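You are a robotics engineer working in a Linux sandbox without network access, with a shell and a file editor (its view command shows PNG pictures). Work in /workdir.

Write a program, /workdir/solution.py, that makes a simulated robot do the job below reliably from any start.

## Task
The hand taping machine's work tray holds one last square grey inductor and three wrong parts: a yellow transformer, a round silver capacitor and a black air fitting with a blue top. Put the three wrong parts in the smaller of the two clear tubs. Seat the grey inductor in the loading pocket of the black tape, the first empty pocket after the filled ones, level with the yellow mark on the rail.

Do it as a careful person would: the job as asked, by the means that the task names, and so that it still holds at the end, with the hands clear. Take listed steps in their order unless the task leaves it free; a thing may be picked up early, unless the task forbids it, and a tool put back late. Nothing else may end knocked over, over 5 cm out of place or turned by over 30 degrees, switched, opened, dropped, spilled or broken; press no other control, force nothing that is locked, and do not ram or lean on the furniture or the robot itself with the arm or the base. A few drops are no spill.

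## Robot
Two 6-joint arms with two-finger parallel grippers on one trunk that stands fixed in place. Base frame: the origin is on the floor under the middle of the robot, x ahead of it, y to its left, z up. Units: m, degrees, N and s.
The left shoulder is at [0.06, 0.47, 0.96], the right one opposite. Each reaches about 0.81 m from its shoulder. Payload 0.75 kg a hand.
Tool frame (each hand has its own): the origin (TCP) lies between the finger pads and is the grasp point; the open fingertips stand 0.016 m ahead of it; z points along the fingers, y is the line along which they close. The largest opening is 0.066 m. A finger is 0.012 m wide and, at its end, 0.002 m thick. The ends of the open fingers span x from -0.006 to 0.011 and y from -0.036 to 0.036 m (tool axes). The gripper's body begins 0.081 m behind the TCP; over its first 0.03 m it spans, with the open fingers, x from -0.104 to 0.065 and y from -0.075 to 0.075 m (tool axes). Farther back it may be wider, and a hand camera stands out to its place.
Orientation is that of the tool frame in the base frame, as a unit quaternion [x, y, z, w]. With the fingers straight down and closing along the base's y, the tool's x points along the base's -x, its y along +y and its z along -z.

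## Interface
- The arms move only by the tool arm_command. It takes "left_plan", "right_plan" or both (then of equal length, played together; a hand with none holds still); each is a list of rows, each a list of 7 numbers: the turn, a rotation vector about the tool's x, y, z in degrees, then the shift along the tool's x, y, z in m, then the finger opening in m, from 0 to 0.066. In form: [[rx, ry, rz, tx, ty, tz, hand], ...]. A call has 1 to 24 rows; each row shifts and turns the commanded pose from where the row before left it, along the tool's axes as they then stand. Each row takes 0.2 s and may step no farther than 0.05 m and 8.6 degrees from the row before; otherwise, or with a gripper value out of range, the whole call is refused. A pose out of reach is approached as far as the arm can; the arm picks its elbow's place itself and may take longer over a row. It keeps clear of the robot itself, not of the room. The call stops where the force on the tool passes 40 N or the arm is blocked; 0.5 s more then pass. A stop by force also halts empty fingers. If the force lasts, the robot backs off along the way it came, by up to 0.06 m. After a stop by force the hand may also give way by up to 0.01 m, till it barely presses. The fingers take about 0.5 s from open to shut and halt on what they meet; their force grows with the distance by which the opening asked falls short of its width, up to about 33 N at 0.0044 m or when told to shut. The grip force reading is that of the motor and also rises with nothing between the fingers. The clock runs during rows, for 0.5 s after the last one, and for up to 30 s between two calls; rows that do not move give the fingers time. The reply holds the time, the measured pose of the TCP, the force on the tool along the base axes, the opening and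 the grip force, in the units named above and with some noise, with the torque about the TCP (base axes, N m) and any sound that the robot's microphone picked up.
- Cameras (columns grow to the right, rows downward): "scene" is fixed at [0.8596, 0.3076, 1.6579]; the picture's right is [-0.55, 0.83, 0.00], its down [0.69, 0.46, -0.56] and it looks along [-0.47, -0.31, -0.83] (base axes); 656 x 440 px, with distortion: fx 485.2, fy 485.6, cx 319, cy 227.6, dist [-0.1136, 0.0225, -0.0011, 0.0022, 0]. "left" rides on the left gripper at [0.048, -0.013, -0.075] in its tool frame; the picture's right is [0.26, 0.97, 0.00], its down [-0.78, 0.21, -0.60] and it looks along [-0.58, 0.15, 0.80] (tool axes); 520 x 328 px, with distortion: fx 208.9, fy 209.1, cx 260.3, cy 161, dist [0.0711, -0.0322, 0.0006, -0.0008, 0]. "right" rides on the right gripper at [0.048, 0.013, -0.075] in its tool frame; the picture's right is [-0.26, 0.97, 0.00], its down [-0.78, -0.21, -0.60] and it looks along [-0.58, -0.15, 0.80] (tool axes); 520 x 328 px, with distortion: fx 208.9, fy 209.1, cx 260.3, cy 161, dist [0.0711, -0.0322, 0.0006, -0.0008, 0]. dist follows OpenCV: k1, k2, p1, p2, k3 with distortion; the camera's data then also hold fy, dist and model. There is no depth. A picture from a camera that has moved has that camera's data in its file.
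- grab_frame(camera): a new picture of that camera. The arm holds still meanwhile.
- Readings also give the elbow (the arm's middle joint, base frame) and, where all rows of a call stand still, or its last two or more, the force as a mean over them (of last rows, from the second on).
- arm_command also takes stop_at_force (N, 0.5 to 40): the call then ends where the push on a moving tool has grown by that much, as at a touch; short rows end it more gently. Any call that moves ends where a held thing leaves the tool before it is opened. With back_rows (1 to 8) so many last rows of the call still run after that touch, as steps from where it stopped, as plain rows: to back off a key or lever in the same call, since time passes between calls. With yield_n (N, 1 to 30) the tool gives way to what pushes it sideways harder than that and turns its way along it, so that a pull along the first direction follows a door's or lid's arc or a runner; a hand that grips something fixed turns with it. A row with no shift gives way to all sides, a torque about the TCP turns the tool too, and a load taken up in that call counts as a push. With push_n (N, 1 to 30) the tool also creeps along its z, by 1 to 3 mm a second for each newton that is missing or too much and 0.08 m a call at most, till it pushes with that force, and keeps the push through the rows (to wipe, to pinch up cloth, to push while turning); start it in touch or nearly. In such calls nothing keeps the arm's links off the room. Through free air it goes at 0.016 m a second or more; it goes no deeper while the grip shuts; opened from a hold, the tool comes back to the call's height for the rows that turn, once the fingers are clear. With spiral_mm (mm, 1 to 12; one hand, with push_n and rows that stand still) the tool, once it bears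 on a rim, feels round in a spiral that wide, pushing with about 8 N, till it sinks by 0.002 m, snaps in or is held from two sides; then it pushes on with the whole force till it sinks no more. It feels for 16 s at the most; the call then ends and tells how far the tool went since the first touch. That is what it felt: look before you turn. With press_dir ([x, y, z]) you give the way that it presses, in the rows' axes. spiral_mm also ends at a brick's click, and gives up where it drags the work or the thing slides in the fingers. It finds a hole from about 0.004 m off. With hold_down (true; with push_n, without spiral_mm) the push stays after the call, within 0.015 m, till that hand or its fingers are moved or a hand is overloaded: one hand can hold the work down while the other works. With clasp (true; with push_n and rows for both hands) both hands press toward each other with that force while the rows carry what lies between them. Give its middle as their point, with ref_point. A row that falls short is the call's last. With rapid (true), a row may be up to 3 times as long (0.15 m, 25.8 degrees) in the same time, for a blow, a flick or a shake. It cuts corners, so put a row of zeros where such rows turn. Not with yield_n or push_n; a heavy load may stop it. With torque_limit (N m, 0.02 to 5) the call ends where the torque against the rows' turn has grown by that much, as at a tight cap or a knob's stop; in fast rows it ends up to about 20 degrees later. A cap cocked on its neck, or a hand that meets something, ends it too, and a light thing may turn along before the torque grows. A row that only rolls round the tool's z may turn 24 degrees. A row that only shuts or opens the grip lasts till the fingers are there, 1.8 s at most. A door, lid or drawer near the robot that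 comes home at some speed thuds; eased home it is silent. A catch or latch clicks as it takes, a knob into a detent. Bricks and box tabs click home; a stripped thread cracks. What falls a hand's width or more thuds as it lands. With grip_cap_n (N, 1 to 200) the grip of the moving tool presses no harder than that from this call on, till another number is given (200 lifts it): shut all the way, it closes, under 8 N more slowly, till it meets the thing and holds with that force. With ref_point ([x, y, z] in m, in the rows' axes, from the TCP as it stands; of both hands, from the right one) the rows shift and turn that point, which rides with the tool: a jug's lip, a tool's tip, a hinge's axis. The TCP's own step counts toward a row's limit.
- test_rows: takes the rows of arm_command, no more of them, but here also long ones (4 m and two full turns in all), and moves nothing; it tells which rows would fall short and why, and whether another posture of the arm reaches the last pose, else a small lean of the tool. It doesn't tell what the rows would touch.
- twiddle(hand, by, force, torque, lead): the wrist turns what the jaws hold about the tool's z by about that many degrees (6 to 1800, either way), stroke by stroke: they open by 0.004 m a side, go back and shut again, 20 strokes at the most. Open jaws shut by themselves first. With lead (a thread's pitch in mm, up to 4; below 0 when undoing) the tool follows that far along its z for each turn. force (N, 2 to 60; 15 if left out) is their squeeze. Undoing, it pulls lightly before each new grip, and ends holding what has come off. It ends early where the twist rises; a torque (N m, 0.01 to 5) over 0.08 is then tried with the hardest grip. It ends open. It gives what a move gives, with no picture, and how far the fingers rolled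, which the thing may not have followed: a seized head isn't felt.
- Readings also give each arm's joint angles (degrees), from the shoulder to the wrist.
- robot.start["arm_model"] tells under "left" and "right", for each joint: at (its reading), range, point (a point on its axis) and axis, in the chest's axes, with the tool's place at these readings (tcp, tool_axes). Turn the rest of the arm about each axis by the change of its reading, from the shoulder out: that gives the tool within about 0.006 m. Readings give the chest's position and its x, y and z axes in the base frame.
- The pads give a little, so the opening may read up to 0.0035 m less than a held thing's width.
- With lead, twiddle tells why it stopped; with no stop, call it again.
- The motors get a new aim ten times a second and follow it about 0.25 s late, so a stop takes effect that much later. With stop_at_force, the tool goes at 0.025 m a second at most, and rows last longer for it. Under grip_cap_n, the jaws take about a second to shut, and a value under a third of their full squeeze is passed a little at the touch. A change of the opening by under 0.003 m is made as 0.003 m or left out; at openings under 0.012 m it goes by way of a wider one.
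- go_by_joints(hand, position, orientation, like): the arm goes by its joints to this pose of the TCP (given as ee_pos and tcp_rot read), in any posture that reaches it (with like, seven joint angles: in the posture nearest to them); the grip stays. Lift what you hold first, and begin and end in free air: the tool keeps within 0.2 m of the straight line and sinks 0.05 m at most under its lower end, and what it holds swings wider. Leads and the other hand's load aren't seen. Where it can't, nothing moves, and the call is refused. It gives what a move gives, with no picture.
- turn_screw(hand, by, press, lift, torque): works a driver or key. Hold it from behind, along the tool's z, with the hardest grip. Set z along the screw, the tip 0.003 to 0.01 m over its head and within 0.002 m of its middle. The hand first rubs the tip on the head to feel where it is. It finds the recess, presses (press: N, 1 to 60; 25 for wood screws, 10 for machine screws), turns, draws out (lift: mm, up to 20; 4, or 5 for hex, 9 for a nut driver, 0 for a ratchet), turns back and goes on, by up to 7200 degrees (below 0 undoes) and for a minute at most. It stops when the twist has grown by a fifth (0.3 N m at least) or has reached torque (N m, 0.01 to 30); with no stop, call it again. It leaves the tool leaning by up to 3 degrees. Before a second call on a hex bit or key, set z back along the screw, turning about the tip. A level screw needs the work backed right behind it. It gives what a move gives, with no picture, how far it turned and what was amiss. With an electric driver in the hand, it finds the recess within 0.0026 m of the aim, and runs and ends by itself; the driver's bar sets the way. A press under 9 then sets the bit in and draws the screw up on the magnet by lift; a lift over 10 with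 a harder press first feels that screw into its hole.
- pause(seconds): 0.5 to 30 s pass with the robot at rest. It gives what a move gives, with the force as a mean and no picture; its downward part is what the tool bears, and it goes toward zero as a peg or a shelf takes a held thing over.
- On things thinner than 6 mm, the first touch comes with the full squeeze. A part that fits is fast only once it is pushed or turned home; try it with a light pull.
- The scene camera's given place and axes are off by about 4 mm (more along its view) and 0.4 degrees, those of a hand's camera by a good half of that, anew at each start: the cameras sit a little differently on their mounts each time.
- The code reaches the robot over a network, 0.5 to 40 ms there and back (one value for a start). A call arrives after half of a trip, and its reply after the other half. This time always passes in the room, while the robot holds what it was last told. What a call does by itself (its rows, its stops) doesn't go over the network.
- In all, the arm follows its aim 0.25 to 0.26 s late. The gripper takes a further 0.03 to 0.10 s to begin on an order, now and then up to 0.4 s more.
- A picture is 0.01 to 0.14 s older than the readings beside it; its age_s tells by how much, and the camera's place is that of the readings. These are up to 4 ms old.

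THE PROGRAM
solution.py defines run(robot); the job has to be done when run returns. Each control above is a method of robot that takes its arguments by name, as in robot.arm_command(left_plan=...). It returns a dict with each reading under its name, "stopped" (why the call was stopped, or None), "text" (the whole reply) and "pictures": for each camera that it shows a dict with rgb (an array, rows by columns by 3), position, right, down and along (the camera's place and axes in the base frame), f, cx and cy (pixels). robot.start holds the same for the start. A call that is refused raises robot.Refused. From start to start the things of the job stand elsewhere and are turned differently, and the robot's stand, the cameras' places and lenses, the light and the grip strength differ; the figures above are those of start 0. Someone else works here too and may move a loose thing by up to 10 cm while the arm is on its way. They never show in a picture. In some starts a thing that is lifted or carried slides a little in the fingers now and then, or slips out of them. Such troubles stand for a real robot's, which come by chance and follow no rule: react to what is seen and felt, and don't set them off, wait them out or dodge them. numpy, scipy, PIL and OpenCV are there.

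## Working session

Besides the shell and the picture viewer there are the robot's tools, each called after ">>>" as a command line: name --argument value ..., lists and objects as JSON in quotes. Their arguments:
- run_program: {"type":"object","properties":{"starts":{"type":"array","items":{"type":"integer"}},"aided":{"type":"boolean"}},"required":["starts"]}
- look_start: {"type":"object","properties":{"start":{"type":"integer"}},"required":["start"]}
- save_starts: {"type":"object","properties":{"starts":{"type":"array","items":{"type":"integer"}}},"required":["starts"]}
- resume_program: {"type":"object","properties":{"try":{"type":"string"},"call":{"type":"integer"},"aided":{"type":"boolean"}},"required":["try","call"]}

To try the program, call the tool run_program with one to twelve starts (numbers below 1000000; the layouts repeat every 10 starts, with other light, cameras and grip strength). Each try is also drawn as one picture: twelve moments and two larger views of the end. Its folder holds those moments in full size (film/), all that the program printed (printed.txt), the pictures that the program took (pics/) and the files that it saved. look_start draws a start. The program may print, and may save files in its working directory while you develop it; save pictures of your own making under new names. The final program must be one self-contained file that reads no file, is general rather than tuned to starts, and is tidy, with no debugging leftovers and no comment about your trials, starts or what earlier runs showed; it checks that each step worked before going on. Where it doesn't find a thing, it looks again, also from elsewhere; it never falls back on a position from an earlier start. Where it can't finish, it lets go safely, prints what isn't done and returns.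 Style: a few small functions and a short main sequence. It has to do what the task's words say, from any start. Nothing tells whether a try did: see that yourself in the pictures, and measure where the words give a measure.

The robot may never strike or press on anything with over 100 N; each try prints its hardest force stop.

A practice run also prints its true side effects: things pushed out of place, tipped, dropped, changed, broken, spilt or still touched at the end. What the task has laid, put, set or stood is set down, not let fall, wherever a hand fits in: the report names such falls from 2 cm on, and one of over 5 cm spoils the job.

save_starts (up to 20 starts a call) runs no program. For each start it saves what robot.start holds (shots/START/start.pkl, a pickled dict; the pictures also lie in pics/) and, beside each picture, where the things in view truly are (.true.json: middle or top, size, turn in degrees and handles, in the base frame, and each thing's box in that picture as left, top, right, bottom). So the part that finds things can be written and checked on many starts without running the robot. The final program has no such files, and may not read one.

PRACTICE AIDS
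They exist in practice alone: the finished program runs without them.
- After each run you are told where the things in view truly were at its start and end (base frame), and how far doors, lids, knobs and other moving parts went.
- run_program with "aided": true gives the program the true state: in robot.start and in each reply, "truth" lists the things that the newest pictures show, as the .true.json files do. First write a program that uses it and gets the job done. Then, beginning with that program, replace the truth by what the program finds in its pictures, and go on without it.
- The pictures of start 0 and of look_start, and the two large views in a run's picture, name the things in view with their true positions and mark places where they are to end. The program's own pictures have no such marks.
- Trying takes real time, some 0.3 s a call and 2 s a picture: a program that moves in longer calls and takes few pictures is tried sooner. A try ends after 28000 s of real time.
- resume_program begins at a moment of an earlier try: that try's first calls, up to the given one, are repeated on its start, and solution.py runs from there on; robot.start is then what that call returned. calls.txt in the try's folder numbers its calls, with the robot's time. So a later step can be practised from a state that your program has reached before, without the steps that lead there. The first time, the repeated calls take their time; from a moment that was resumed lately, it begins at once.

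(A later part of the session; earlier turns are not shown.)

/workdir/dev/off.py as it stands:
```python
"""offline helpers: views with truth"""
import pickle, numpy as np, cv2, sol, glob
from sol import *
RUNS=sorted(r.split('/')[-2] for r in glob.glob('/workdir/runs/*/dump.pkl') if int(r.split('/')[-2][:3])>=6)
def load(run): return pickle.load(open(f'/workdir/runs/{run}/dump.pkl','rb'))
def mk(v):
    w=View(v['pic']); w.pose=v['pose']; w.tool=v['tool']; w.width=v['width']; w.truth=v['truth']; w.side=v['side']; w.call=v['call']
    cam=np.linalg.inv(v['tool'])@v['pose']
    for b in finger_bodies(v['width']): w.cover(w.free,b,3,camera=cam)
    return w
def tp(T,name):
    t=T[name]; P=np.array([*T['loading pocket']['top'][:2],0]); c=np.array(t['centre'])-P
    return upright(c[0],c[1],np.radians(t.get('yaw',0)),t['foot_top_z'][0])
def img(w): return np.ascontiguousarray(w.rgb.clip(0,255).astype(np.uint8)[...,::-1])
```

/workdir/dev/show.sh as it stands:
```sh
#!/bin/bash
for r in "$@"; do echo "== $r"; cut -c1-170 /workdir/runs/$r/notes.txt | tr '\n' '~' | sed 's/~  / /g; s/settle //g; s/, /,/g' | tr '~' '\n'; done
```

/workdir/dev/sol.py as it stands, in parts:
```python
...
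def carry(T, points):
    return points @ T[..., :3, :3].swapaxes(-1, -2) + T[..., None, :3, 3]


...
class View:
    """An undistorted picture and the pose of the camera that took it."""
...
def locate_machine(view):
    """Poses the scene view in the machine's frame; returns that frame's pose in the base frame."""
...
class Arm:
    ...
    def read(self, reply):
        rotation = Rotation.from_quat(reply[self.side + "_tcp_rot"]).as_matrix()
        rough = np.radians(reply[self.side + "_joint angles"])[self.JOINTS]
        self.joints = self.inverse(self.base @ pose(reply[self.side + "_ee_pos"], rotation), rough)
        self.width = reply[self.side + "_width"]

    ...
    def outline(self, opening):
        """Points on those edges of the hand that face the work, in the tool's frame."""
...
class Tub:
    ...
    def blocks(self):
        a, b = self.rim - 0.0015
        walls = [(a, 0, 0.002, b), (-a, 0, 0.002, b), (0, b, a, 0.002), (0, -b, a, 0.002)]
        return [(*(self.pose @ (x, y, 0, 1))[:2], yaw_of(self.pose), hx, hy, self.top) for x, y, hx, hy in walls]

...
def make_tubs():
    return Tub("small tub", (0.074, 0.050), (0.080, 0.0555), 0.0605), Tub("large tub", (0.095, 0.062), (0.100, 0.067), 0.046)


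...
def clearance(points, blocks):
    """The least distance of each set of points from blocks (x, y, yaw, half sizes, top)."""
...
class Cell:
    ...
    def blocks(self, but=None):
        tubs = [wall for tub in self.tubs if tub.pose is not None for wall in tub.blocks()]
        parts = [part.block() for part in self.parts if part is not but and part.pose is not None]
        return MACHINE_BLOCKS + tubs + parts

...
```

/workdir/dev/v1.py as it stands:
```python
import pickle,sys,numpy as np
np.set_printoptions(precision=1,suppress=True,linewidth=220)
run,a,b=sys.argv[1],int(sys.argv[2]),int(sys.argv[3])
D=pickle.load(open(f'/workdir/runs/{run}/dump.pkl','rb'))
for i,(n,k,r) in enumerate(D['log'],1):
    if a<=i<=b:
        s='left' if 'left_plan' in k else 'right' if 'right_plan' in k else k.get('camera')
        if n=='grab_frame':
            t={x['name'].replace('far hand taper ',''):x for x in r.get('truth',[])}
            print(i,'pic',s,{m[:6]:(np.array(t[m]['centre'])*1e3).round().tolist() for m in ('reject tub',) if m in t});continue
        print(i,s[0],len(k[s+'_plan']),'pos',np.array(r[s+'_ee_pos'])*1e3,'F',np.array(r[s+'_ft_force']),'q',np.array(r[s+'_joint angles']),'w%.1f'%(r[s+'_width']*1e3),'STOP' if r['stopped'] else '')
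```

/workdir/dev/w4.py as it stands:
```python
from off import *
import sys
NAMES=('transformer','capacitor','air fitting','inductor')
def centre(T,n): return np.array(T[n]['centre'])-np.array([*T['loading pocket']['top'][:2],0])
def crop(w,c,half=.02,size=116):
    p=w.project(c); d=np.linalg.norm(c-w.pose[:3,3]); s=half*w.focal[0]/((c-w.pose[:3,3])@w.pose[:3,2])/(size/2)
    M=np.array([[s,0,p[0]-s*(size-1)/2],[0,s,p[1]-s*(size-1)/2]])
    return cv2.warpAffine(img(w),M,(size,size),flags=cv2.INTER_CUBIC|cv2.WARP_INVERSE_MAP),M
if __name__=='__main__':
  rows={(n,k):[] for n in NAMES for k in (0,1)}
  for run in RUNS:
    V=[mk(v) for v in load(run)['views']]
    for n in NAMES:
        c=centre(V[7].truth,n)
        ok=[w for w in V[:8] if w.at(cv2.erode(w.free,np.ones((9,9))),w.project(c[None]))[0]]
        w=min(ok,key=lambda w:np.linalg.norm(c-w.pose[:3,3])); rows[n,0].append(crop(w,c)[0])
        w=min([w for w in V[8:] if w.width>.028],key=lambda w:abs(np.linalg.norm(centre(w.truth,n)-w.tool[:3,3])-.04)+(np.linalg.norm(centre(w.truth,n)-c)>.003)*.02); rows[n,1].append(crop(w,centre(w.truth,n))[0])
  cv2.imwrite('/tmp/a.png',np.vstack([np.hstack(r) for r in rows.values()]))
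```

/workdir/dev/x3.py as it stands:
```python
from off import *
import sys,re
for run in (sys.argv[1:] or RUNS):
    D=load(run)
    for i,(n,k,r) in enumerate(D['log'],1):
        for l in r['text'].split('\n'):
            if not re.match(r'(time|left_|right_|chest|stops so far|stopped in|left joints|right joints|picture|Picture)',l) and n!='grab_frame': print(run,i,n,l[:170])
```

>>> run_program --starts '[22,23,24,25,26,27,28,29]' --aided true

```text
start 22: the program ran to its end; ended at 275 s after 182 calls; force stops 0; side effects: none; picture: runs/013_start22/film.png
truly, at the start (base frame, m): transformer middle [0.494, -0.148, 0.803], turned -127.0 degrees; far hand taper reject tub middle [0.611, -0.136, 0.826], turned 171.0 degrees; capacitor middle [0.462, -0.105, 0.804], turned 113.0 degrees; air fitting middle [0.555, 0.247, 0.807], turned -68.0 degrees; inductor middle [0.542, 0.051, 0.807], turned -84.0 degrees; far hand taper loading pocket top [0.39, 0.11, 0.802], turned -90.0 degrees; far hand taper feed button middle [0.308, -0.06, 0.778], slid to -0.0 (shut 0.0, open 0.004); inductor feed tub middle [0.513, 0.11, 0.818], turned -86.0 degrees
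truly, at the end (base frame, m): transformer middle [0.607, -0.114, 0.807], turned -38.0 degrees; far hand taper reject tub middle [0.611, -0.136, 0.826], turned 171.0 degrees; capacitor middle [0.597, -0.141, 0.808], turned -171.0 degrees; air fitting middle [0.64, -0.128, 0.811], turned -134.0 degrees; inductor middle [0.392, 0.11, 0.809], turned -88.0 degrees; far hand taper loading pocket top [0.39, 0.11, 0.802], turned -90.0 degrees; far hand taper sealing head middle [0.39, 0.61, 0.834], slid to -0.0 (shut 0.0, open 0.011); far hand taper feed button middle [0.308, -0.06, 0.778], slid to -0.0 (shut 0.0, open 0.004); far hand taper power switch middle [0.577, 0.61, 0.975], turned to 25.0 degrees (shut -25.0, open 25.0); narrow carrier tape reel middle [0.459, -0.63, 0.828], turned 90.0 degrees; inductor feed tub middle [0.513, 0.109, 0.818], turned -86.0 degrees; far hand taper heat dial middle [0.579, 0.6, 0.885], turned to 140.0 degrees (shut 0.0, open 210.0)
truly, parts that move: far hand taper feed button slides from 0 (shut) to 4 (open) mm: -0 at the start, -0 to -0 on the way, -0 at the end; far hand taper supply spindle turns from 0 (shut) to 360 (open) degrees: -0.1 at the start, -0.1 to -0.1 on the way, -0.1 at the end; far hand taper sealing head slides from 0 (shut) to 11 (open) mm: -0 at the start, -0 to -0 on the way, -0 at the end; far hand taper power switch turns from -25 (shut) to 25 (open) degrees: 25 at the start, 25 to 25 on the way, 25 at the end; far hand taper heat dial turns from 0 (shut) to 210 (open) degrees: 140 at the start, 140 to 140 on the way, 140 at the end; far hand taper emergency stop button slides from 0 (shut) to 12 (open) mm: 0 at the start, 0 to 0 on the way, 0 at the end

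start 23: the program ran to its end; ended at 273 s after 183 calls; force stops 2, the hardest at 40 N; side effects: none; picture: runs/013_start23/film.png
truly, at the start (base frame, m): transformer middle [0.48, -0.081, 0.803], turned 47.0 degrees; far hand taper reject tub middle [0.635, -0.024, 0.826], turned -93.0 degrees; capacitor middle [0.522, -0.061, 0.804], turned -128.0 degrees; air fitting middle [0.47, 0.342, 0.807], turned 99.0 degrees; inductor middle [0.579, 0.143, 0.807], turned -84.0 degrees; far hand taper loading pocket top [0.39, 0.16, 0.802], turned -90.0 degrees; far hand taper feed button middle [0.308, -0.01, 0.778], slid to -0.0 (shut 0.0, open 0.004); inductor feed tub middle [0.55, 0.201, 0.818], turned -86.0 degrees
truly, at the end (base frame, m): transformer middle [0.646, -0.007, 0.807], turned 48.0 degrees; far hand taper reject tub middle [0.63, -0.025, 0.826], turned -92.0 degrees; capacitor middle [0.64, -0.042, 0.808], turned -167.0 degrees; air fitting middle [0.654, -0.065, 0.811], turned 51.0 degrees; inductor middle [0.39, 0.158, 0.809], turned -94.0 degrees; far hand taper loading pocket top [0.39, 0.16, 0.802], turned -90.0 degrees; narrow carrier tape reel middle [0.459, -0.58, 0.828], turned 90.0 degrees; far hand taper sealing head middle [0.39, 0.66, 0.834], slid to -0.0 (shut 0.0, open 0.011); inductor feed tub middle [0.55, 0.201, 0.818], turned -86.0 degrees; far hand taper feed button middle [0.308, -0.01, 0.778], slid to -0.0 (shut 0.0, open 0.004); far hand taper power switch middle [0.577, 0.66, 0.975], turned to 25.0 degrees (shut -25.0, open 25.0)
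truly, parts that move: far hand taper feed button slides from 0 (shut) to 4 (open) mm: -0 at the start, -0 to -0 on the way, -0 at the end; far hand taper supply spindle turns from 0 (shut) to 360 (open) degrees: -0.1 at the start, -0.1 to -0.1 on the way, -0.1 at the end; far hand taper sealing head slides from 0 (shut) to 11 (open) mm: -0 at the start, -0 to -0 on the way, -0 at the end; far hand taper power switch turns from -25 (shut) to 25 (open) degrees: 25 at the start, 25 to 25 on the way, 25 at the end; far hand taper heat dial turns from 0 (shut) to 210 (open) degrees: 140 at the start, 140 to 140 on the way, 140 at the end; far hand taper emergency stop button slides from 0 (shut) to 12 (open) mm: 0 at the start, 0 to 0 on the way, 0 at the end

start 24: the program ran to its end; ended at 765 s after 498 calls; force stops 0; side effects: none; picture: runs/013_start24/film.png
truly, at the start (base frame, m): transformer middle [0.468, -0.037, 0.803], turned 87.0 degrees; far hand taper reject tub middle [0.61, -0.084, 0.826], turned 165.0 degrees; capacitor middle [0.468, -0.098, 0.804], turned 102.0 degrees; air fitting middle [0.582, 0.303, 0.807], turned -89.0 degrees; inductor middle [0.542, 0.052, 0.807], turned -84.0 degrees; far hand taper loading pocket top [0.39, 0.11, 0.802], turned -90.0 degrees; far hand taper feed button middle [0.308, -0.06, 0.778], slid to -0.0 (shut 0.0, open 0.004); inductor feed tub middle [0.513, 0.11, 0.818], turned -86.0 degrees
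truly, at the end (base frame, m): transformer middle [0.609, -0.058, 0.811], turned 138.0 degrees; far hand taper reject tub middle [0.598, -0.091, 0.826], turned 165.0 degrees; capacitor middle [0.585, -0.073, 0.808], turned 163.0 degrees; air fitting middle [0.565, -0.118, 0.809], turned 112.0 degrees; inductor middle [0.387, 0.114, 0.809], turned -82.0 degrees; far hand taper loading pocket top [0.39, 0.11, 0.802], turned -90.0 degrees; far hand taper sealing head middle [0.39, 0.61, 0.834], slid to -0.0 (shut 0.0, open 0.011); far hand taper feed button middle [0.308, -0.06, 0.778], slid to -0.0 (shut 0.0, open 0.004); narrow carrier tape reel middle [0.459, -0.63, 0.828], turned 90.0 degrees; far hand taper power switch middle [0.577, 0.61, 0.975], turned to 25.0 degrees (shut -25.0, open 25.0); inductor feed tub middle [0.513, 0.11, 0.818], turned -86.0 degrees; far hand taper heat dial middle [0.579, 0.6, 0.885], turned to 140.0 degrees (shut 0.0, open 210.0)
truly, parts that move: far hand taper feed button slides from 0 (shut) to 4 (open) mm: -0 at the start, -0 to -0 on the way, -0 at the end; far hand taper supply spindle turns from 0 (shut) to 360 (open) degrees: -0.1 at the start, -0.1 to -0.1 on the way, -0.1 at the end; far hand taper sealing head slides from 0 (shut) to 11 (open) mm: -0 at the start, -0 to -0 on the way, -0 at the end; far hand taper power switch turns from -25 (shut) to 25 (open) degrees: 25 at the start, 25 to 25 on the way, 25 at the end; far hand taper heat dial turns from 0 (shut) to 210 (open) degrees: 140 at the start, 140 to 140 on the way, 140 at the end; far hand taper emergency stop button slides from 0 (shut) to 12 (open) mm: 0 at the start, 0 to 0 on the way, 0 at the end
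Not done: the transformer is not known to be in the small tub: too many attempts failed.

start 25: the program ran to its end; ended at 269 s after 178 calls; force stops 0; side effects: none; picture: runs/013_start25/film.png
truly, at the start (base frame, m): transformer middle [0.519, -0.078, 0.803], turned 87.0 degrees; far hand taper reject tub middle [0.605, -0.115, 0.826], turned -93.0 degrees; capacitor middle [0.521, -0.188, 0.804], turned -78.0 degrees; air fitting middle [0.539, 0.251, 0.807], turned 79.0 degrees; inductor middle [0.549, 0.052, 0.807], turned -84.0 degrees; far hand taper loading pocket top [0.39, 0.11, 0.802], turned -90.0 degrees; inductor feed tub middle [0.52, 0.11, 0.818], turned -86.0 degrees; far hand taper feed button middle [0.308, -0.06, 0.778], slid to -0.0 (shut 0.0, open 0.004)
truly, at the end (base frame, m): transformer middle [0.619, -0.123, 0.807], turned 91.0 degrees; far hand taper reject tub middle [0.605, -0.115, 0.826], turned -93.0 degrees; capacitor middle [0.621, -0.073, 0.808], turned -58.0 degrees; air fitting middle [0.592, -0.104, 0.811], turned 19.0 degrees; inductor middle [0.39, 0.107, 0.809], turned -81.0 degrees; far hand taper loading pocket top [0.39, 0.11, 0.802], turned -90.0 degrees; far hand taper sealing head middle [0.39, 0.61, 0.834], slid to -0.0 (shut 0.0, open 0.011); far hand taper feed button middle [0.308, -0.06, 0.778], slid to -0.0 (shut 0.0, open 0.004); narrow carrier tape reel middle [0.459, -0.63, 0.828], turned 90.0 degrees; far hand taper supply spindle middle [0.468, -0.63, 0.83], turned to -0.1 degrees (shut 0.0, open 360.0); inductor feed tub middle [0.52, 0.11, 0.818], turned -86.0 degrees
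truly, parts that move: far hand taper feed button slides from 0 (shut) to 4 (open) mm: -0 at the start, -0 to -0 on the way, -0 at the end; far hand taper supply spindle turns from 0 (shut) to 360 (open) degrees: -0.1 at the start, -0.1 to -0.1 on the way, -0.1 at the end; far hand taper sealing head slides from 0 (shut) to 11 (open) mm: -0 at the start, -0 to -0 on the way, -0 at the end; far hand taper heat dial turns from 0 (shut) to 210 (open) degrees: 140 at the start, 140 to 140 on the way, 140 at the end

start 26: the program ran to its end; ended at 280 s after 180 calls; force stops 0; side effects: none; picture: runs/013_start26/film.png
truly, at the start (base frame, m): transformer middle [0.541, -0.126, 0.803], turned 129.0 degrees; far hand taper reject tub middle [0.635, -0.081, 0.826], turned -93.0 degrees; capacitor middle [0.49, -0.073, 0.804], turned -96.0 degrees; air fitting middle [0.562, 0.295, 0.807], turned 82.0 degrees; inductor middle [0.579, 0.086, 0.807], turned -84.0 degrees; far hand taper loading pocket top [0.39, 0.11, 0.802], turned -90.0 degrees; far hand taper feed button middle [0.308, -0.06, 0.778], slid to -0.0 (shut 0.0, open 0.004); inductor feed tub middle [0.55, 0.144, 0.818], turned -86.0 degrees
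truly, at the end (base frame, m): transformer middle [0.648, -0.094, 0.807], turned -164.0 degrees; far hand taper reject tub middle [0.634, -0.081, 0.826], turned -93.0 degrees; capacitor middle [0.639, -0.06, 0.808], turned -137.0 degrees; air fitting middle [0.622, -0.101, 0.811], turned -18.0 degrees; inductor middle [0.39, 0.111, 0.809], turned -79.0 degrees; far hand taper loading pocket top [0.39, 0.11, 0.802], turned -90.0 degrees; far hand taper sealing head middle [0.39, 0.61, 0.834], slid to -0.0 (shut 0.0, open 0.011); far hand taper feed button middle [0.308, -0.06, 0.778], slid to -0.0 (shut 0.0, open 0.004); narrow carrier tape reel middle [0.459, -0.63, 0.828], turned 90.0 degrees; inductor feed tub middle [0.55, 0.144, 0.818], turned -86.0 degrees; far hand taper heat dial middle [0.579, 0.6, 0.885], turned to 140.0 degrees (shut 0.0, open 210.0)
truly, parts that move: far hand taper feed button slides from 0 (shut) to 4 (open) mm: -0 at the start, -0 to -0 on the way, -0 at the end; far hand taper sealing head slides from 0 (shut) to 11 (open) mm: -0 at the start, -0 to -0 on the way, -0 at the end; far hand taper heat dial turns from 0 (shut) to 210 (open) degrees: 140 at the start, 140 to 140 on the way, 140 at the end; far hand taper power switch turns from -25 (shut) to 25 (open) degrees: 25 at the start, 25 to 25 on the way, 25 at the end; far hand taper emergency stop button slides from 0 (shut) to 12 (open) mm: 0 at the start, 0 to 0 on the way, 0 at the end; far hand taper supply spindle turns from 0 (shut) to 360 (open) degrees: -0.1 at the start, -0.1 to -0.1 on the way, -0.1 at the end

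start 27: the program ran to its end; ended at 282 s after 184 calls; force stops 0; side effects: none; picture: runs/013_start27/film.png
truly, at the start (base frame, m): transformer middle [0.516, -0.004, 0.803], turned -81.0 degrees; far hand taper reject tub middle [0.606, -0.065, 0.826], turned -93.0 degrees; capacitor middle [0.467, -0.079, 0.804], turned -70.0 degrees; air fitting middle [0.576, 0.291, 0.807], turned 64.0 degrees; inductor middle [0.55, 0.102, 0.807], turned -84.0 degrees; far hand taper loading pocket top [0.39, 0.16, 0.802], turned -90.0 degrees; inductor feed tub middle [0.521, 0.16, 0.818], turned -86.0 degrees; far hand taper feed button middle [0.308, -0.01, 0.778], slid to -0.0 (shut 0.0, open 0.004)
truly, at the end (base frame, m): transformer middle [0.619, -0.068, 0.807], turned -84.0 degrees; far hand taper reject tub middle [0.606, -0.065, 0.826], turned -93.0 degrees; capacitor middle [0.633, -0.029, 0.808], turned -44.0 degrees; air fitting middle [0.599, -0.028, 0.811], turned 59.0 degrees; inductor middle [0.39, 0.16, 0.809], turned -85.0 degrees; far hand taper loading pocket top [0.39, 0.16, 0.802], turned -90.0 degrees; narrow carrier tape reel middle [0.459, -0.58, 0.828], turned 90.0 degrees; far hand taper supply spindle middle [0.468, -0.58, 0.83], turned to -0.1 degrees (shut 0.0, open 360.0); inductor feed tub middle [0.521, 0.16, 0.818], turned -86.0 degrees; far hand taper sealing head middle [0.39, 0.66, 0.834], slid to -0.0 (shut 0.0, open 0.011); far hand taper feed button middle [0.308, -0.01, 0.778], slid to -0.0 (shut 0.0, open 0.004)
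truly, parts that move: far hand taper feed button slides from 0 (shut) to 4 (open) mm: -0 at the start, -0 to -0 on the way, -0 at the end; far hand taper supply spindle turns from 0 (shut) to 360 (open) degrees: -0.1 at the start, -0.1 to -0.1 on the way, -0.1 at the end; far hand taper sealing head slides from 0 (shut) to 11 (open) mm: -0 at the start, -0 to -0 on the way, -0 at the end; far hand taper heat dial turns from 0 (shut) to 210 (open) degrees: 140 at the start, 140 to 140 on the way, 140 at the end; far hand taper power switch turns from -25 (shut) to 25 (open) degrees: 25 at the start, 25 to 25 on the way, 25 at the end; far hand taper emergency stop button slides from 0 (shut) to 12 (open) mm: 0 at the start, 0 to 0 on the way, 0 at the end

start 28: the program ran to its end; ended at 280 s after 182 calls; force stops 0; side effects: none; picture: runs/013_start28/film.png
truly, at the start (base frame, m): transformer middle [0.537, -0.078, 0.803], turned 70.0 degrees; far hand taper reject tub middle [0.671, -0.14, 0.826], turned 84.0 degrees; capacitor middle [0.58, -0.183, 0.804], turned -56.0 degrees; air fitting middle [0.618, 0.224, 0.807], turned 21.0 degrees; inductor middle [0.629, 0.034, 0.807], turned -84.0 degrees; far hand taper loading pocket top [0.44, 0.06, 0.802], turned -90.0 degrees; far hand taper feed button middle [0.358, -0.11, 0.778], slid to -0.0 (shut 0.0, open 0.004); inductor feed tub middle [0.6, 0.093, 0.818], turned -86.0 degrees
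truly, at the end (base frame, m): transformer middle [0.685, -0.154, 0.807], turned -6.0 degrees; far hand taper reject tub middle [0.671, -0.14, 0.826], turned 84.0 degrees; capacitor middle [0.677, -0.121, 0.808], turned -57.0 degrees; air fitting middle [0.654, -0.143, 0.811], turned 3.0 degrees; inductor middle [0.437, 0.058, 0.809], turned -94.0 degrees; far hand taper loading pocket top [0.44, 0.06, 0.802], turned -90.0 degrees; far hand taper feed button middle [0.358, -0.11, 0.778], slid to -0.0 (shut 0.0, open 0.004)
truly, parts that move: far hand taper feed button slides from 0 (shut) to 4 (open) mm: -0 at the start, -0 to -0 on the way, -0 at the end; far hand taper sealing head slides from 0 (shut) to 11 (open) mm: -0 at the start, -0 to -0 on the way, -0 at the end; far hand taper heat dial turns from 0 (shut) to 210 (open) degrees: 140 at the start, 140 to 140 on the way, 140 at the end; far hand taper power switch turns from -25 (shut) to 25 (open) degrees: 25 at the start, 25 to 25 on the way, 25 at the end

start 29: the program ran to its end; ended at 271 s after 183 calls; force stops 0; side effects: none; picture: runs/013_start29/film.png
truly, at the start (base frame, m): transformer middle [0.471, -0.109, 0.803], turned -61.0 degrees; far hand taper reject tub middle [0.645, -0.104, 0.826], turned 84.0 degrees; capacitor middle [0.465, 0.013, 0.804], turned -42.0 degrees; air fitting middle [0.458, 0.291, 0.807], turned 100.0 degrees; inductor middle [0.579, 0.094, 0.807], turned -84.0 degrees; far hand taper loading pocket top [0.39, 0.11, 0.802], turned -90.0 degrees; far hand taper feed button middle [0.308, -0.06, 0.778], slid to -0.0 (shut 0.0, open 0.004); inductor feed tub middle [0.55, 0.152, 0.818], turned -86.0 degrees; far hand taper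 sealing head middle [0.39, 0.61, 0.834], slid to -0.0 (shut 0.0, open 0.011)
truly, at the end (base frame, m): far hand taper reject tub middle [0.645, -0.104, 0.826], turned 84.0 degrees; inductor middle [0.39, 0.111, 0.809], turned -90.0 degrees; far hand taper loading pocket top [0.39, 0.11, 0.802], turned -90.0 degrees; far hand taper feed button middle [0.308, -0.06, 0.778], slid to -0.0 (shut 0.0, open 0.004); narrow carrier tape reel middle [0.459, -0.63, 0.828], turned 90.0 degrees; far hand taper supply spindle middle [0.467, -0.63, 0.83], turned to -0.1 degrees (shut 0.0, open 360.0); inductor feed tub middle [0.55, 0.152, 0.818], turned -86.0 degrees
truly, parts that move: far hand taper feed button slides from 0 (shut) to 4 (open) mm: -0 at the start, -0 to -0 on the way, -0 at the end; far hand taper sealing head slides from 0 (shut) to 11 (open) mm: -0 at the start, -0 to -0 on the way, -0 at the end; far hand taper supply spindle turns from 0 (shut) to 360 (open) degrees: -0.1 at the start, -0.1 to -0.1 on the way, -0.1 at the end; far hand taper heat dial turns from 0 (shut) to 210 (open) degrees: 140 at the start, 140 to 140 on the way, 140 at the end
```

```bash
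cd /workdir/dev; python3 x3.py $(ls ../runs | grep ^013); ./show.sh 013_start23; ./show.sh 013_start24 | cut -c1-520 | head -24; grep -h gripped ../runs/013*/notes.txt | tr -d '\n' | sed 's/gripped//g'
```

```text
013_start24 366 arm_command right hand out of reach, approached as far as the arm can: row 1 (row 1: the arm can't take that pose from this posture; short by 0.0 m and 6.0 degrees)
== 013_start23
left cal [-0.4,-0.2,0.5,2.9,-1.5,0.6] [1.9,1.8,3.3,1.9,0.4,-1.6] 884 802
right cal [0.1,0.3,-0.3,-2.7,2.4,1.8] [4.3,3.0,-1.2,-2.4,2.0,0.4] 537 417
small tub [0.245,-0.184,1.51] 44.9 err(0.0,0.0,-0)
large tub [0.161,0.041,1.641] 38.6 err(1.0,0.0,0) see air r0 s0.93 [0.081,0.183] 87 err(1.0,1.0,-12) see tra r0 s0.97 [0.09,-0.241] 45 err(0.0,-0.5,-2) see ind r0 s0.98 [0.189,-0.017] 8 err(0.0,-0.5,2) see cap r0 s1.28 [0.133,-0.221] 54 err(0.5,0.0,2)
pick right transformer h45 t30 l-0 r0.465 see tra r0 s0.97 [0.091,-0.241] 47 err(0.5,0.0,0) [0.6,-1.5,1.0] see tra r0 s1.01 [0.091,-0.241] 47 err(0.5,0.0,0) [0.2,2.1,1.7] gripped 16.7
put right transformer small tub [0.252,-0.184,0.815] cost 33.954 h0 t36 l20 r0.593 [1.2,-0.1,0.6]
STOPPED stopped in row 4 (right hand): the force on the tool passed its limit at 40 N (the reading [0.248,-0.192,0.848] 0.032
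STOPPED stopped in row 4 (right hand): the force on the tool passed its limit at 40 N (the reading [0.245,-0.194,0.855] 0.032 tub [1.0,-1.0,0.5] 29.9 28.8 err(1.0,-1.0,0) see tra r0 s0.99 [0.261,-0.166] 47 err(1.0,-0.5,0)
pick right capacitor h30 t33 l0 r0.502 see cap r0 s1.14 [0.132,-0.22] 54 err(0.0,1.0,2) [2.1,0.3,2.0] see cap r0 s1.16 [0.132,-0.22] 54 err(0.0,1.0,2) [-1.3,1.1,-0.2] gripped 15.4
put right capacitor small tub [0.258,-0.199,0.809] cost 28.89 h8 t40 l10 r0.590 [-0.3,-1.2,-4.8] tub [-4.0,-2.0,1.0] 29.4 22.7 err(1.0,-1.0,-1) see tra r0 s1.01 [0.256,-0.167] 47 err(0.0,0.0,-1) see cap r0 s1.26 [0.25,-0.202] 17 err(-0.5,-0.5,4)
pick left air fitting h15 t20 l-0 r0.379 see air r0 s0.93 [0.082,0.183] 72 err(1.5,1.0,-27) [0.3,-0.7,0.4] see air r0 s0.96 [0.082,0.183] 31 err(1.5,1.0,22) [-0.0,0.5,0.2] gripped 13.4
put left air fitting relay [0.11,-0.147,0.798] cost 0.913 h-45 t20 l0 r0.571 [0.0,0.2,0.3] see air r0 s0.93 [0.11,-0.15] 2 err(0.0,-1.0,-28)
pick right air fitting h45 t26 l0 r0.555 see air r0 s0.94 [0.111,-0.147] -21 err(1.0,2.0,39) [1.7,-1.2,5.2] see air r0 s0.95 [0.111,-0.147] -64 err(0.5,2.0,-4) [-0.4,-0.0,-0.7] gripped 13.2
put right air fitting small tub [0.26,-0.222,0.809] cost 34.043 h75 t30 l-20 r0.592 [-2.2,0.3,-4.9] tub [-1.0,0.0,-0.0] 28.9 28.8 err(0.0,-1.0,-1) see air r0 s0.99 [0.264,-0.225] -6 err(0.0,0.0,33) see tra r0 s1.01 [0.256,-0.167] 47 err(0.0,0.0,-1) see cap r0 s1.36 [0.25,-0.202] 15 err(-0.5,-0.5,2)
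pick left inductor h-74 t30 l0 r0.546 see ind r0 s1.09 [0.189,-0.017] 12 err(0.0,-0.5,6) [-0.7,1.1,-0.5] see ind r0 s1.09 [0.189,-0.016] 12 err(0.0,0.5,6) [-2.3,0.2,-1.7] gripped 16.9
put left inductor pocket [0.0,0.0,0.807] cost 1.849 h-90 t26 l0 r0.401 [-1.0,-0.8,-0.1]
== 013_start24
left cal [-0.6,0.4,-0.2,1.0,0.0,-0.2] [-0.8,0.2,4.8,1.5,-0.9,-2.2] 866 793
right cal [0.6,1.0,-1.8,-1.3,3.1,3.3] [7.6,2.5,1.6,-0.8,1.5,1.4] 572 446
small tub [0.22,-0.194,2.88] 43.2 err(0.0,0.0,0)
large tub [0.125,0.001,1.632] 36.4 err(2.0,1.0,-0) see air r0 s0.85 [0.194,0.195] 28 err(2.0,1.5,27) see tra r0 s1.01 [0.079,-0.146] 86 err(0.5,1.0,-1) see ind r0 s0.89 [0.152,-0.057] 2 err(0.0,0.5,-4) see cap r0 s1.10 [0.079,-0.207] 9 err(1.0,0.5,-3)
pick right transformer h86 t26 l0 r0.524 see tra r0 s0.00 [0.065,-0.16] 29 err(-13.5,-13.0,32)
small tub [0.22,-0.194,2.88] 43.1 err(0.0,0.0,0)
large tub [0.125,0.002,1.641] 37.0 err(2.0,2.0,0) see air r0 s0.88 [0.194,0.196] 72 err(2.0,2.5,-19) see tra r0 s1.02 [0.079,-0.145] 86 err(0.5,1.5,-1) see ind r0 s0.89 [0.152,-0.057] 4 err(0.0,1.0,-2) see cap r0 s1.12 [0.079,-0.207] 11 err(1.0,1.0,-1)
pick right transformer h86 t26 l0 r0.525 see tra r0 s0.00 [0.065,-0.159] 29 err(-13.5,-12.5,32)
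small tub [0.22,-0.194,2.88] 43.6 err(0.0,0.0,0)
large tub [0.125,0.001,1.632] 37.4 err(2.0,1.0,-0) see tra r0 s1.00 [0.079,-0.146] 86 err(0.5,1.0,-1) see air r0 s0.86 [0.194,0.195] 65 err(2.0,2.0,-26) see ind r0 s0.90 [0.152,-0.057] 4 err(0.0,0.5,-2) see cap r0 s1.16 [0.079,-0.207] 11 err(1.0,0.5,-1)
pick right transformer h86 t26 l0 r0.525 see tra r0 s0.00 [0.065,-0.16] 29 err(-13.5,-13.0,32)
small tub [0.22,-0.194,2.88] 44.1 err(0.0,0.0,0)
large tub [0.125,0.001,1.632] 37.6 err(2.0,1.0,-0) see tra r0 s1.01 [0.079,-0.145] 86 err(0.5,1.5,-1) see air r0 s0.85 [0.194,0.195] 26 err(2.0,2.0,25) see ind r0 s0.89 [0.153,-0.057] 4 err(0.5,1.0,-2) see cap r0 s1.10 [0.079,-0.207] 11 err(1.0,1.0,-1)
pick right transformer h86 t26 l0 r0.525 see tra r0 s0.00 [0.065,-0.159] 29 err(-13.5,-12.5,32)
small tub [0.22,-0.194,2.88] 43.9 err(0.0,0.0,0)
large tub [0.125,0.001,1.632] 37.1 err(2.0,1.0,-0) see tra r0 s1.01 [0.079,-0.146] 86 err(0.5,1.0,-1) see air r0 s0.87 [0.194,0.195] 73 err(2.0,1.5,-18) see ind r0 s0.90 [0.152,-0.057] 4 err(0.0,1.0,-2) see cap r0 s1.18 [0.079,-0.207] 13 err(0.5,0.5,1)
pick right transformer h86 t26 l0 r0.525 see tra r0 s0.00 [0.065,-0.16] 29 err(-13.5,-13.0,32)
small tub [0.22,-0.194,2.88] 43.9 err(0.0,0.0,0)
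large tub [0.125,0.001,1.632] 37.2 err(2.0,1.0,-0) see air r0 s0.87 [0.195,0.195] 20 err(2.5,1.5,19) see tra r0 s0.99 [0.079,-0.146] 86 err(0.5,1.0,-1) see ind r0 s0.88 [0.153,-0.057] 4 err(1.0,0.5,-2) see cap r0 s1.08 [0.079,-0.207] 9 err(1.0,0.5,-3)
pick right transformer h86 t26 l0 r0.525 see tra r0 s0.00 [0.065,-0.16] 29 err(-13.5,-13.0,32)
small tub [0.22,-0.194,2.88] 43.8 err(0.0,0.0,0)
large tub [0.124,0.001,1.649] 37.2 err(1.0,1.0,1) see air r0 s0.86 [0.194,0.195] 26 err(1.5,2.0,25) see tra r0 s1.01 [0.079,-0.146] 86 err(0.5,1.0,-1) see ind r0 s0.91 [0.152,-0.057] 4 err(0.0,0.5,-2) see cap r0 s1.16 [0.079,-0.207] 9 err(0.5,0.5,-3)
pick right transformer h86 t26 l0 r0.524 see tra r0 s0.00 [0.065,-0.16] 29 err(-13.5,-13.0,32)
   20.9   15.6   13.3   13.3   16.9   16.7   15.4   13.4   13.2   16.9   15.7   21.1   13.8   13.4   17.3   20.9   15.3   13.3   13.3   17.1   17.2   18.8   13.2   13.2   17.2   20.8   15.4   13.3   13.3   16.8   17.0   15.5   13.5   13.2   17.0   20.9   17.3   13.4   13.2   17.0
```

```bash
cd /workdir/dev; cat > x7.py <<'E'
from w4 import *
np.set_printoptions(precision=1,suppress=True,linewidth=200)
for run in sys.argv[1:]:
    D=load(run); last=None
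    for v in D['views']:
        now={n:centre(v['truth'],n)[:2]*1e3 for n in ('reject tub','inductor feed tub')}
        if last and any(abs(now[n]-last[n]).max()>1.1 for n in now): print(run,'calls',lc,v['call'],v['side'],[now[n]-last[n] for n in now],'tool before',lt*1e3,'after',v['tool'][:3,3]*1e3)
        last=now; lc=v['call']; lt=v['tool'][:3,3]
E
python3 x7.py $(ls ../runs | grep -E '^01[13]'); ./show.sh 013_start24 | cut -c1-420 | tail -n +25 | grep -v "^small tub\|^large tub"
```

```text
013_start23 calls 83 88 right [array([-5., -1.]), array([0., 0.])] tool before [ 252.6 -203.1  830. ] after [ 138.3 -246.6  973.4]
013_start24 calls 365 371 right [array([-10.,  -3.]), array([0., 0.])] tool before [ 199.7 -172.9  837.2] after [ 155.1 -219.5  968.5]
013_start24 calls 423 429 right [array([-3., -4.]), array([0., 0.])] tool before [ 196.2 -182.9  843.2] after [ 155.  -216.8  972.5]
pick right transformer h86 t26 l0 r0.524 see tra r0 s0.00 [0.065,-0.16] 29 err(-13.5,-13.0,32)
pick right capacitor h38 t26 l-0 r0.459 see cap r0 s0.98 [0.079,-0.206] 11 err(1.0,2.0,-1) [-0.9,0.6,0.5] see cap r0 s0.97 [0.079,-0.206] 11 err(1.0,2.0,-1) [-0.0,-0.2,0.8] gripped 15.7
put right capacitor small tub [0.203,-0.175,0.803] cost 3.398 h68 t30 l0 r0.579 [0.1,-0.3,-0.3] tub [0.0,0.0,0.0] 25.7 25.7 err(0.0,0.0,0) see cap r3 s0.81 [0.082,-0.158] -6 err(-118.0,24.0,12)
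pick right capacitor h38 t30 l-0 r0.486 see cap r3 s0.73 [0.07,-0.153] -8 err(-130.0,28.5,10)
pick right capacitor h0 t30 l0 r0.517 see cap r3 s0.73 [0.069,-0.145] 4 err(-131.0,37.0,22)
pick right capacitor h105 t30 l0 r0.538 see cap r3 s0.79 [0.079,-0.156] -17 err(-121.5,25.5,1)
pick right capacitor h23 t30 l0 r0.494 see cap r3 s0.71 [0.07,-0.149] -7 err(-130.5,33.0,11)
pick right capacitor h0 t30 l0 r0.521 see cap r3 s0.73 [0.069,-0.143] 1 err(-131.0,38.5,19) [1.5,-1.5,-1.2] see cap r3 s0.80 [0.069,-0.143] -8 err(-131.0,39.0,10) [0.2,1.0,2.8] [-0.8,1.4,-0.7] gripped 21.1
put right capacitor small tub [0.197,-0.173,0.803] cost 3.381 h75 t33 l0 r0.575 [2.4,2.9,12.9] [2.9,2.5,12.6] [3.1,2.8,12.4] tub [-9.0,-4.0,0.0] 22.7 9.4 err(1.0,-1.0,0) see cap r1 s1.27 [0.224,-0.162] 152 err(31.0,19.5,-10)
pick left air fitting h30 t26 l0 r0.494 see air r0 s0.90 [0.193,0.196] 50 err(1.0,3.0,-41) [-0.1,-0.2,-0.3] see air r0 s0.91 [0.194,0.197] 31 err(1.5,3.5,30) [-0.4,-0.5,0.4] gripped 13.8
put left air fitting relay [0.095,-0.162,0.798] cost 3.984 h-67 t30 l0 r0.578 [-0.9,-0.5,0.2] see air r0 s0.91 [0.094,-0.165] 4 err(1.0,-1.0,-7)
pick right air fitting h30 t23 l0 r0.513 see air r0 s0.86 [0.092,-0.165] -21 err(-1.0,-1.5,-32) [-0.5,1.3,-0.0] see air r0 s0.92 [0.095,-0.163] -43 err(2.0,0.5,36) [0.2,-0.8,-1.1] gripped 13.4
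put right air fitting small tub [0.193,-0.186,0.803] cost 1.832 h60 t23 l0 r0.579 [1.7,3.3,12.3] [3.0,3.4,11.6] [3.1,3.3,11.2] tub [-2.0,-3.0,0.0] 22.4 16.4 err(1.0,0.0,0) see cap r3 s1.00 [0.217,-0.172] 23 err(22.0,11.0,40) see air r1 s0.81 [0.174,-0.229] -73 err(-1.5,-1.0,-5 LYING)
pick left inductor h-76 t30 l0 r0.559 see ind r0 s1.08 [0.153,-0.056] 8 err(0.5,1.5,2) [0.5,0.9,-1.2] see ind r0 s1.03 [0.153,-0.057] 10 err(1.0,1.0,4) [1.4,2.2,-1.6] [-0.4,-0.8,-0.7] gripped 17.3
put left inductor pocket [0.0,0.0,0.807] cost 1.779 h-90 t26 l0 r0.430 [-0.6,0.7,0.6]
```

```bash
cd /workdir/dev; python3 v1.py 013_start23 76 88; cat > x8.py <<'E'
from w4 import *
np.set_printoptions(precision=1,suppress=True,linewidth=200)
# true clearance between hand and small tub per call
for run in sys.argv[1:]:
    D=load(run); V=D['views']
    class R: start=D['start']
    w=View(D['start']['pictures']['scene']); M=locate_machine(w)
    arms={s:Arm(R,s,M,D['start']) for s in ('left','right')}; tub=make_tubs()[0]; out=[]
    for i,(n,k,r) in enumerate(D['log'],1):
        if n!='arm_command' or i<35: continue
        s='left' if 'left_plan' in k else 'right'; v=[v for v in V if v['call']<i and v['side']==s][-1]
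        a=arms[s]; a.error=v['error']; a.read(r); tub.pose=tp(v['truth'],'reject tub')
        pts=carry(a.tool,a.outline(a.width)); g=np.array([clearance(p[None,None],tub.blocks())[0] for p in pts]) if clearance(pts[None],tub.blocks())[0]<.005 else None
        if g is not None: out.append('%d %s g%.1f %s'%(i,s[0],g.min()*1e3,(a.outline(a.width)[g.argmin()]*1e3).round().astype(int).tolist()))
    print(run,' | '.join(out))
E
python3 x8.py $(ls ../runs | grep -E '^01[13]')
```

```text
76 r 12 pos [630.7 -49.8 912.6] F [-26.8 -20.7  -1.8] q [ 38.8  54.5   0.   40.2 -12.4  44.7  32.6] w15.4 
77 r 1 pos [630.9 -50.6 905. ] F [29.5 24.1 -1.5] q [ 38.7  54.6   0.   41.5 -12.6  43.2  32.9] w15.4 
78 pic right {'reject': [635.0, -24.0, 826.0]}
79 r 4 pos [633.  -47.3 879.2] F [-12.8 -10.    2.3] q [ 38.7  56.8   0.   42.5 -13.1  39.7  34.1] w15.4 
80 pic right {'reject': [635.0, -24.0, 826.0]}
81 r 7 pos [641.5 -40.1 855.5] F [-24.4 -20.    1.8] q [ 38.7  62.3   0.   36.1 -12.6  40.3  34. ] w15.4 
82 r 4 pos [639.6 -42.5 835.5] F [-16.7 -13.2   3. ] q [ 38.7  63.4   0.   37.6 -13.3  38.7  34.5] w15.4 
83 pic right {'reject': [635.0, -24.0, 826.0]}
84 r 2 pos [640.  -42.6 835.5] F [-13.5 -11.4   1.5] q [ 38.7  63.4   0.   37.6 -13.4  38.6  34.6] w27.5 
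85 r 10 pos [630.3 -49.3 896.9] F [28.  23.4 -2.9] q [ 38.7  55.    0.   42.2 -11.9  42.1  32.7] w27.5 
86 r 8 pos [524.2 -82.4 976.7] F [ 7.5  6.1 -5.1] q [42.8 43.   0.  42.  -9.2 78.4 39. ] w66.0 
87 r 2 pos [523.5 -82.4 976.2] F [-0.3  0.3  4.3] q [42.8 43.   0.  42.  -9.  78.5 38.6] w66.0 
88 pic right {'reject': [630.0, -25.0, 826.0]}
011_start10 55 r g4.7 [51, 26, -72]
011_start13 85 r g2.2 [22, -35, -30]
011_start21 167 l g4.8 [20, -27, -22]
011_start8 88 r g4.3 [28, 40, -54]
013_start22 
013_start23 82 r g1.8 [28, 34, -54] | 84 r g0.0 [26, -40, -62] | 140 r g1.4 [22, -28, -30] | 142 r g2.1 [28, 40, -54]
013_start24 424 r g1.6 [28, -40, -54]
013_start25 
013_start26 52 r g4.5 [28, 42, -54] | 138 r g2.3 [28, -39, -46]
013_start27 
013_start28 80 r g4.7 [28, 8, -46] | 82 r g2.6 [28, 14, -46]
013_start29 
```

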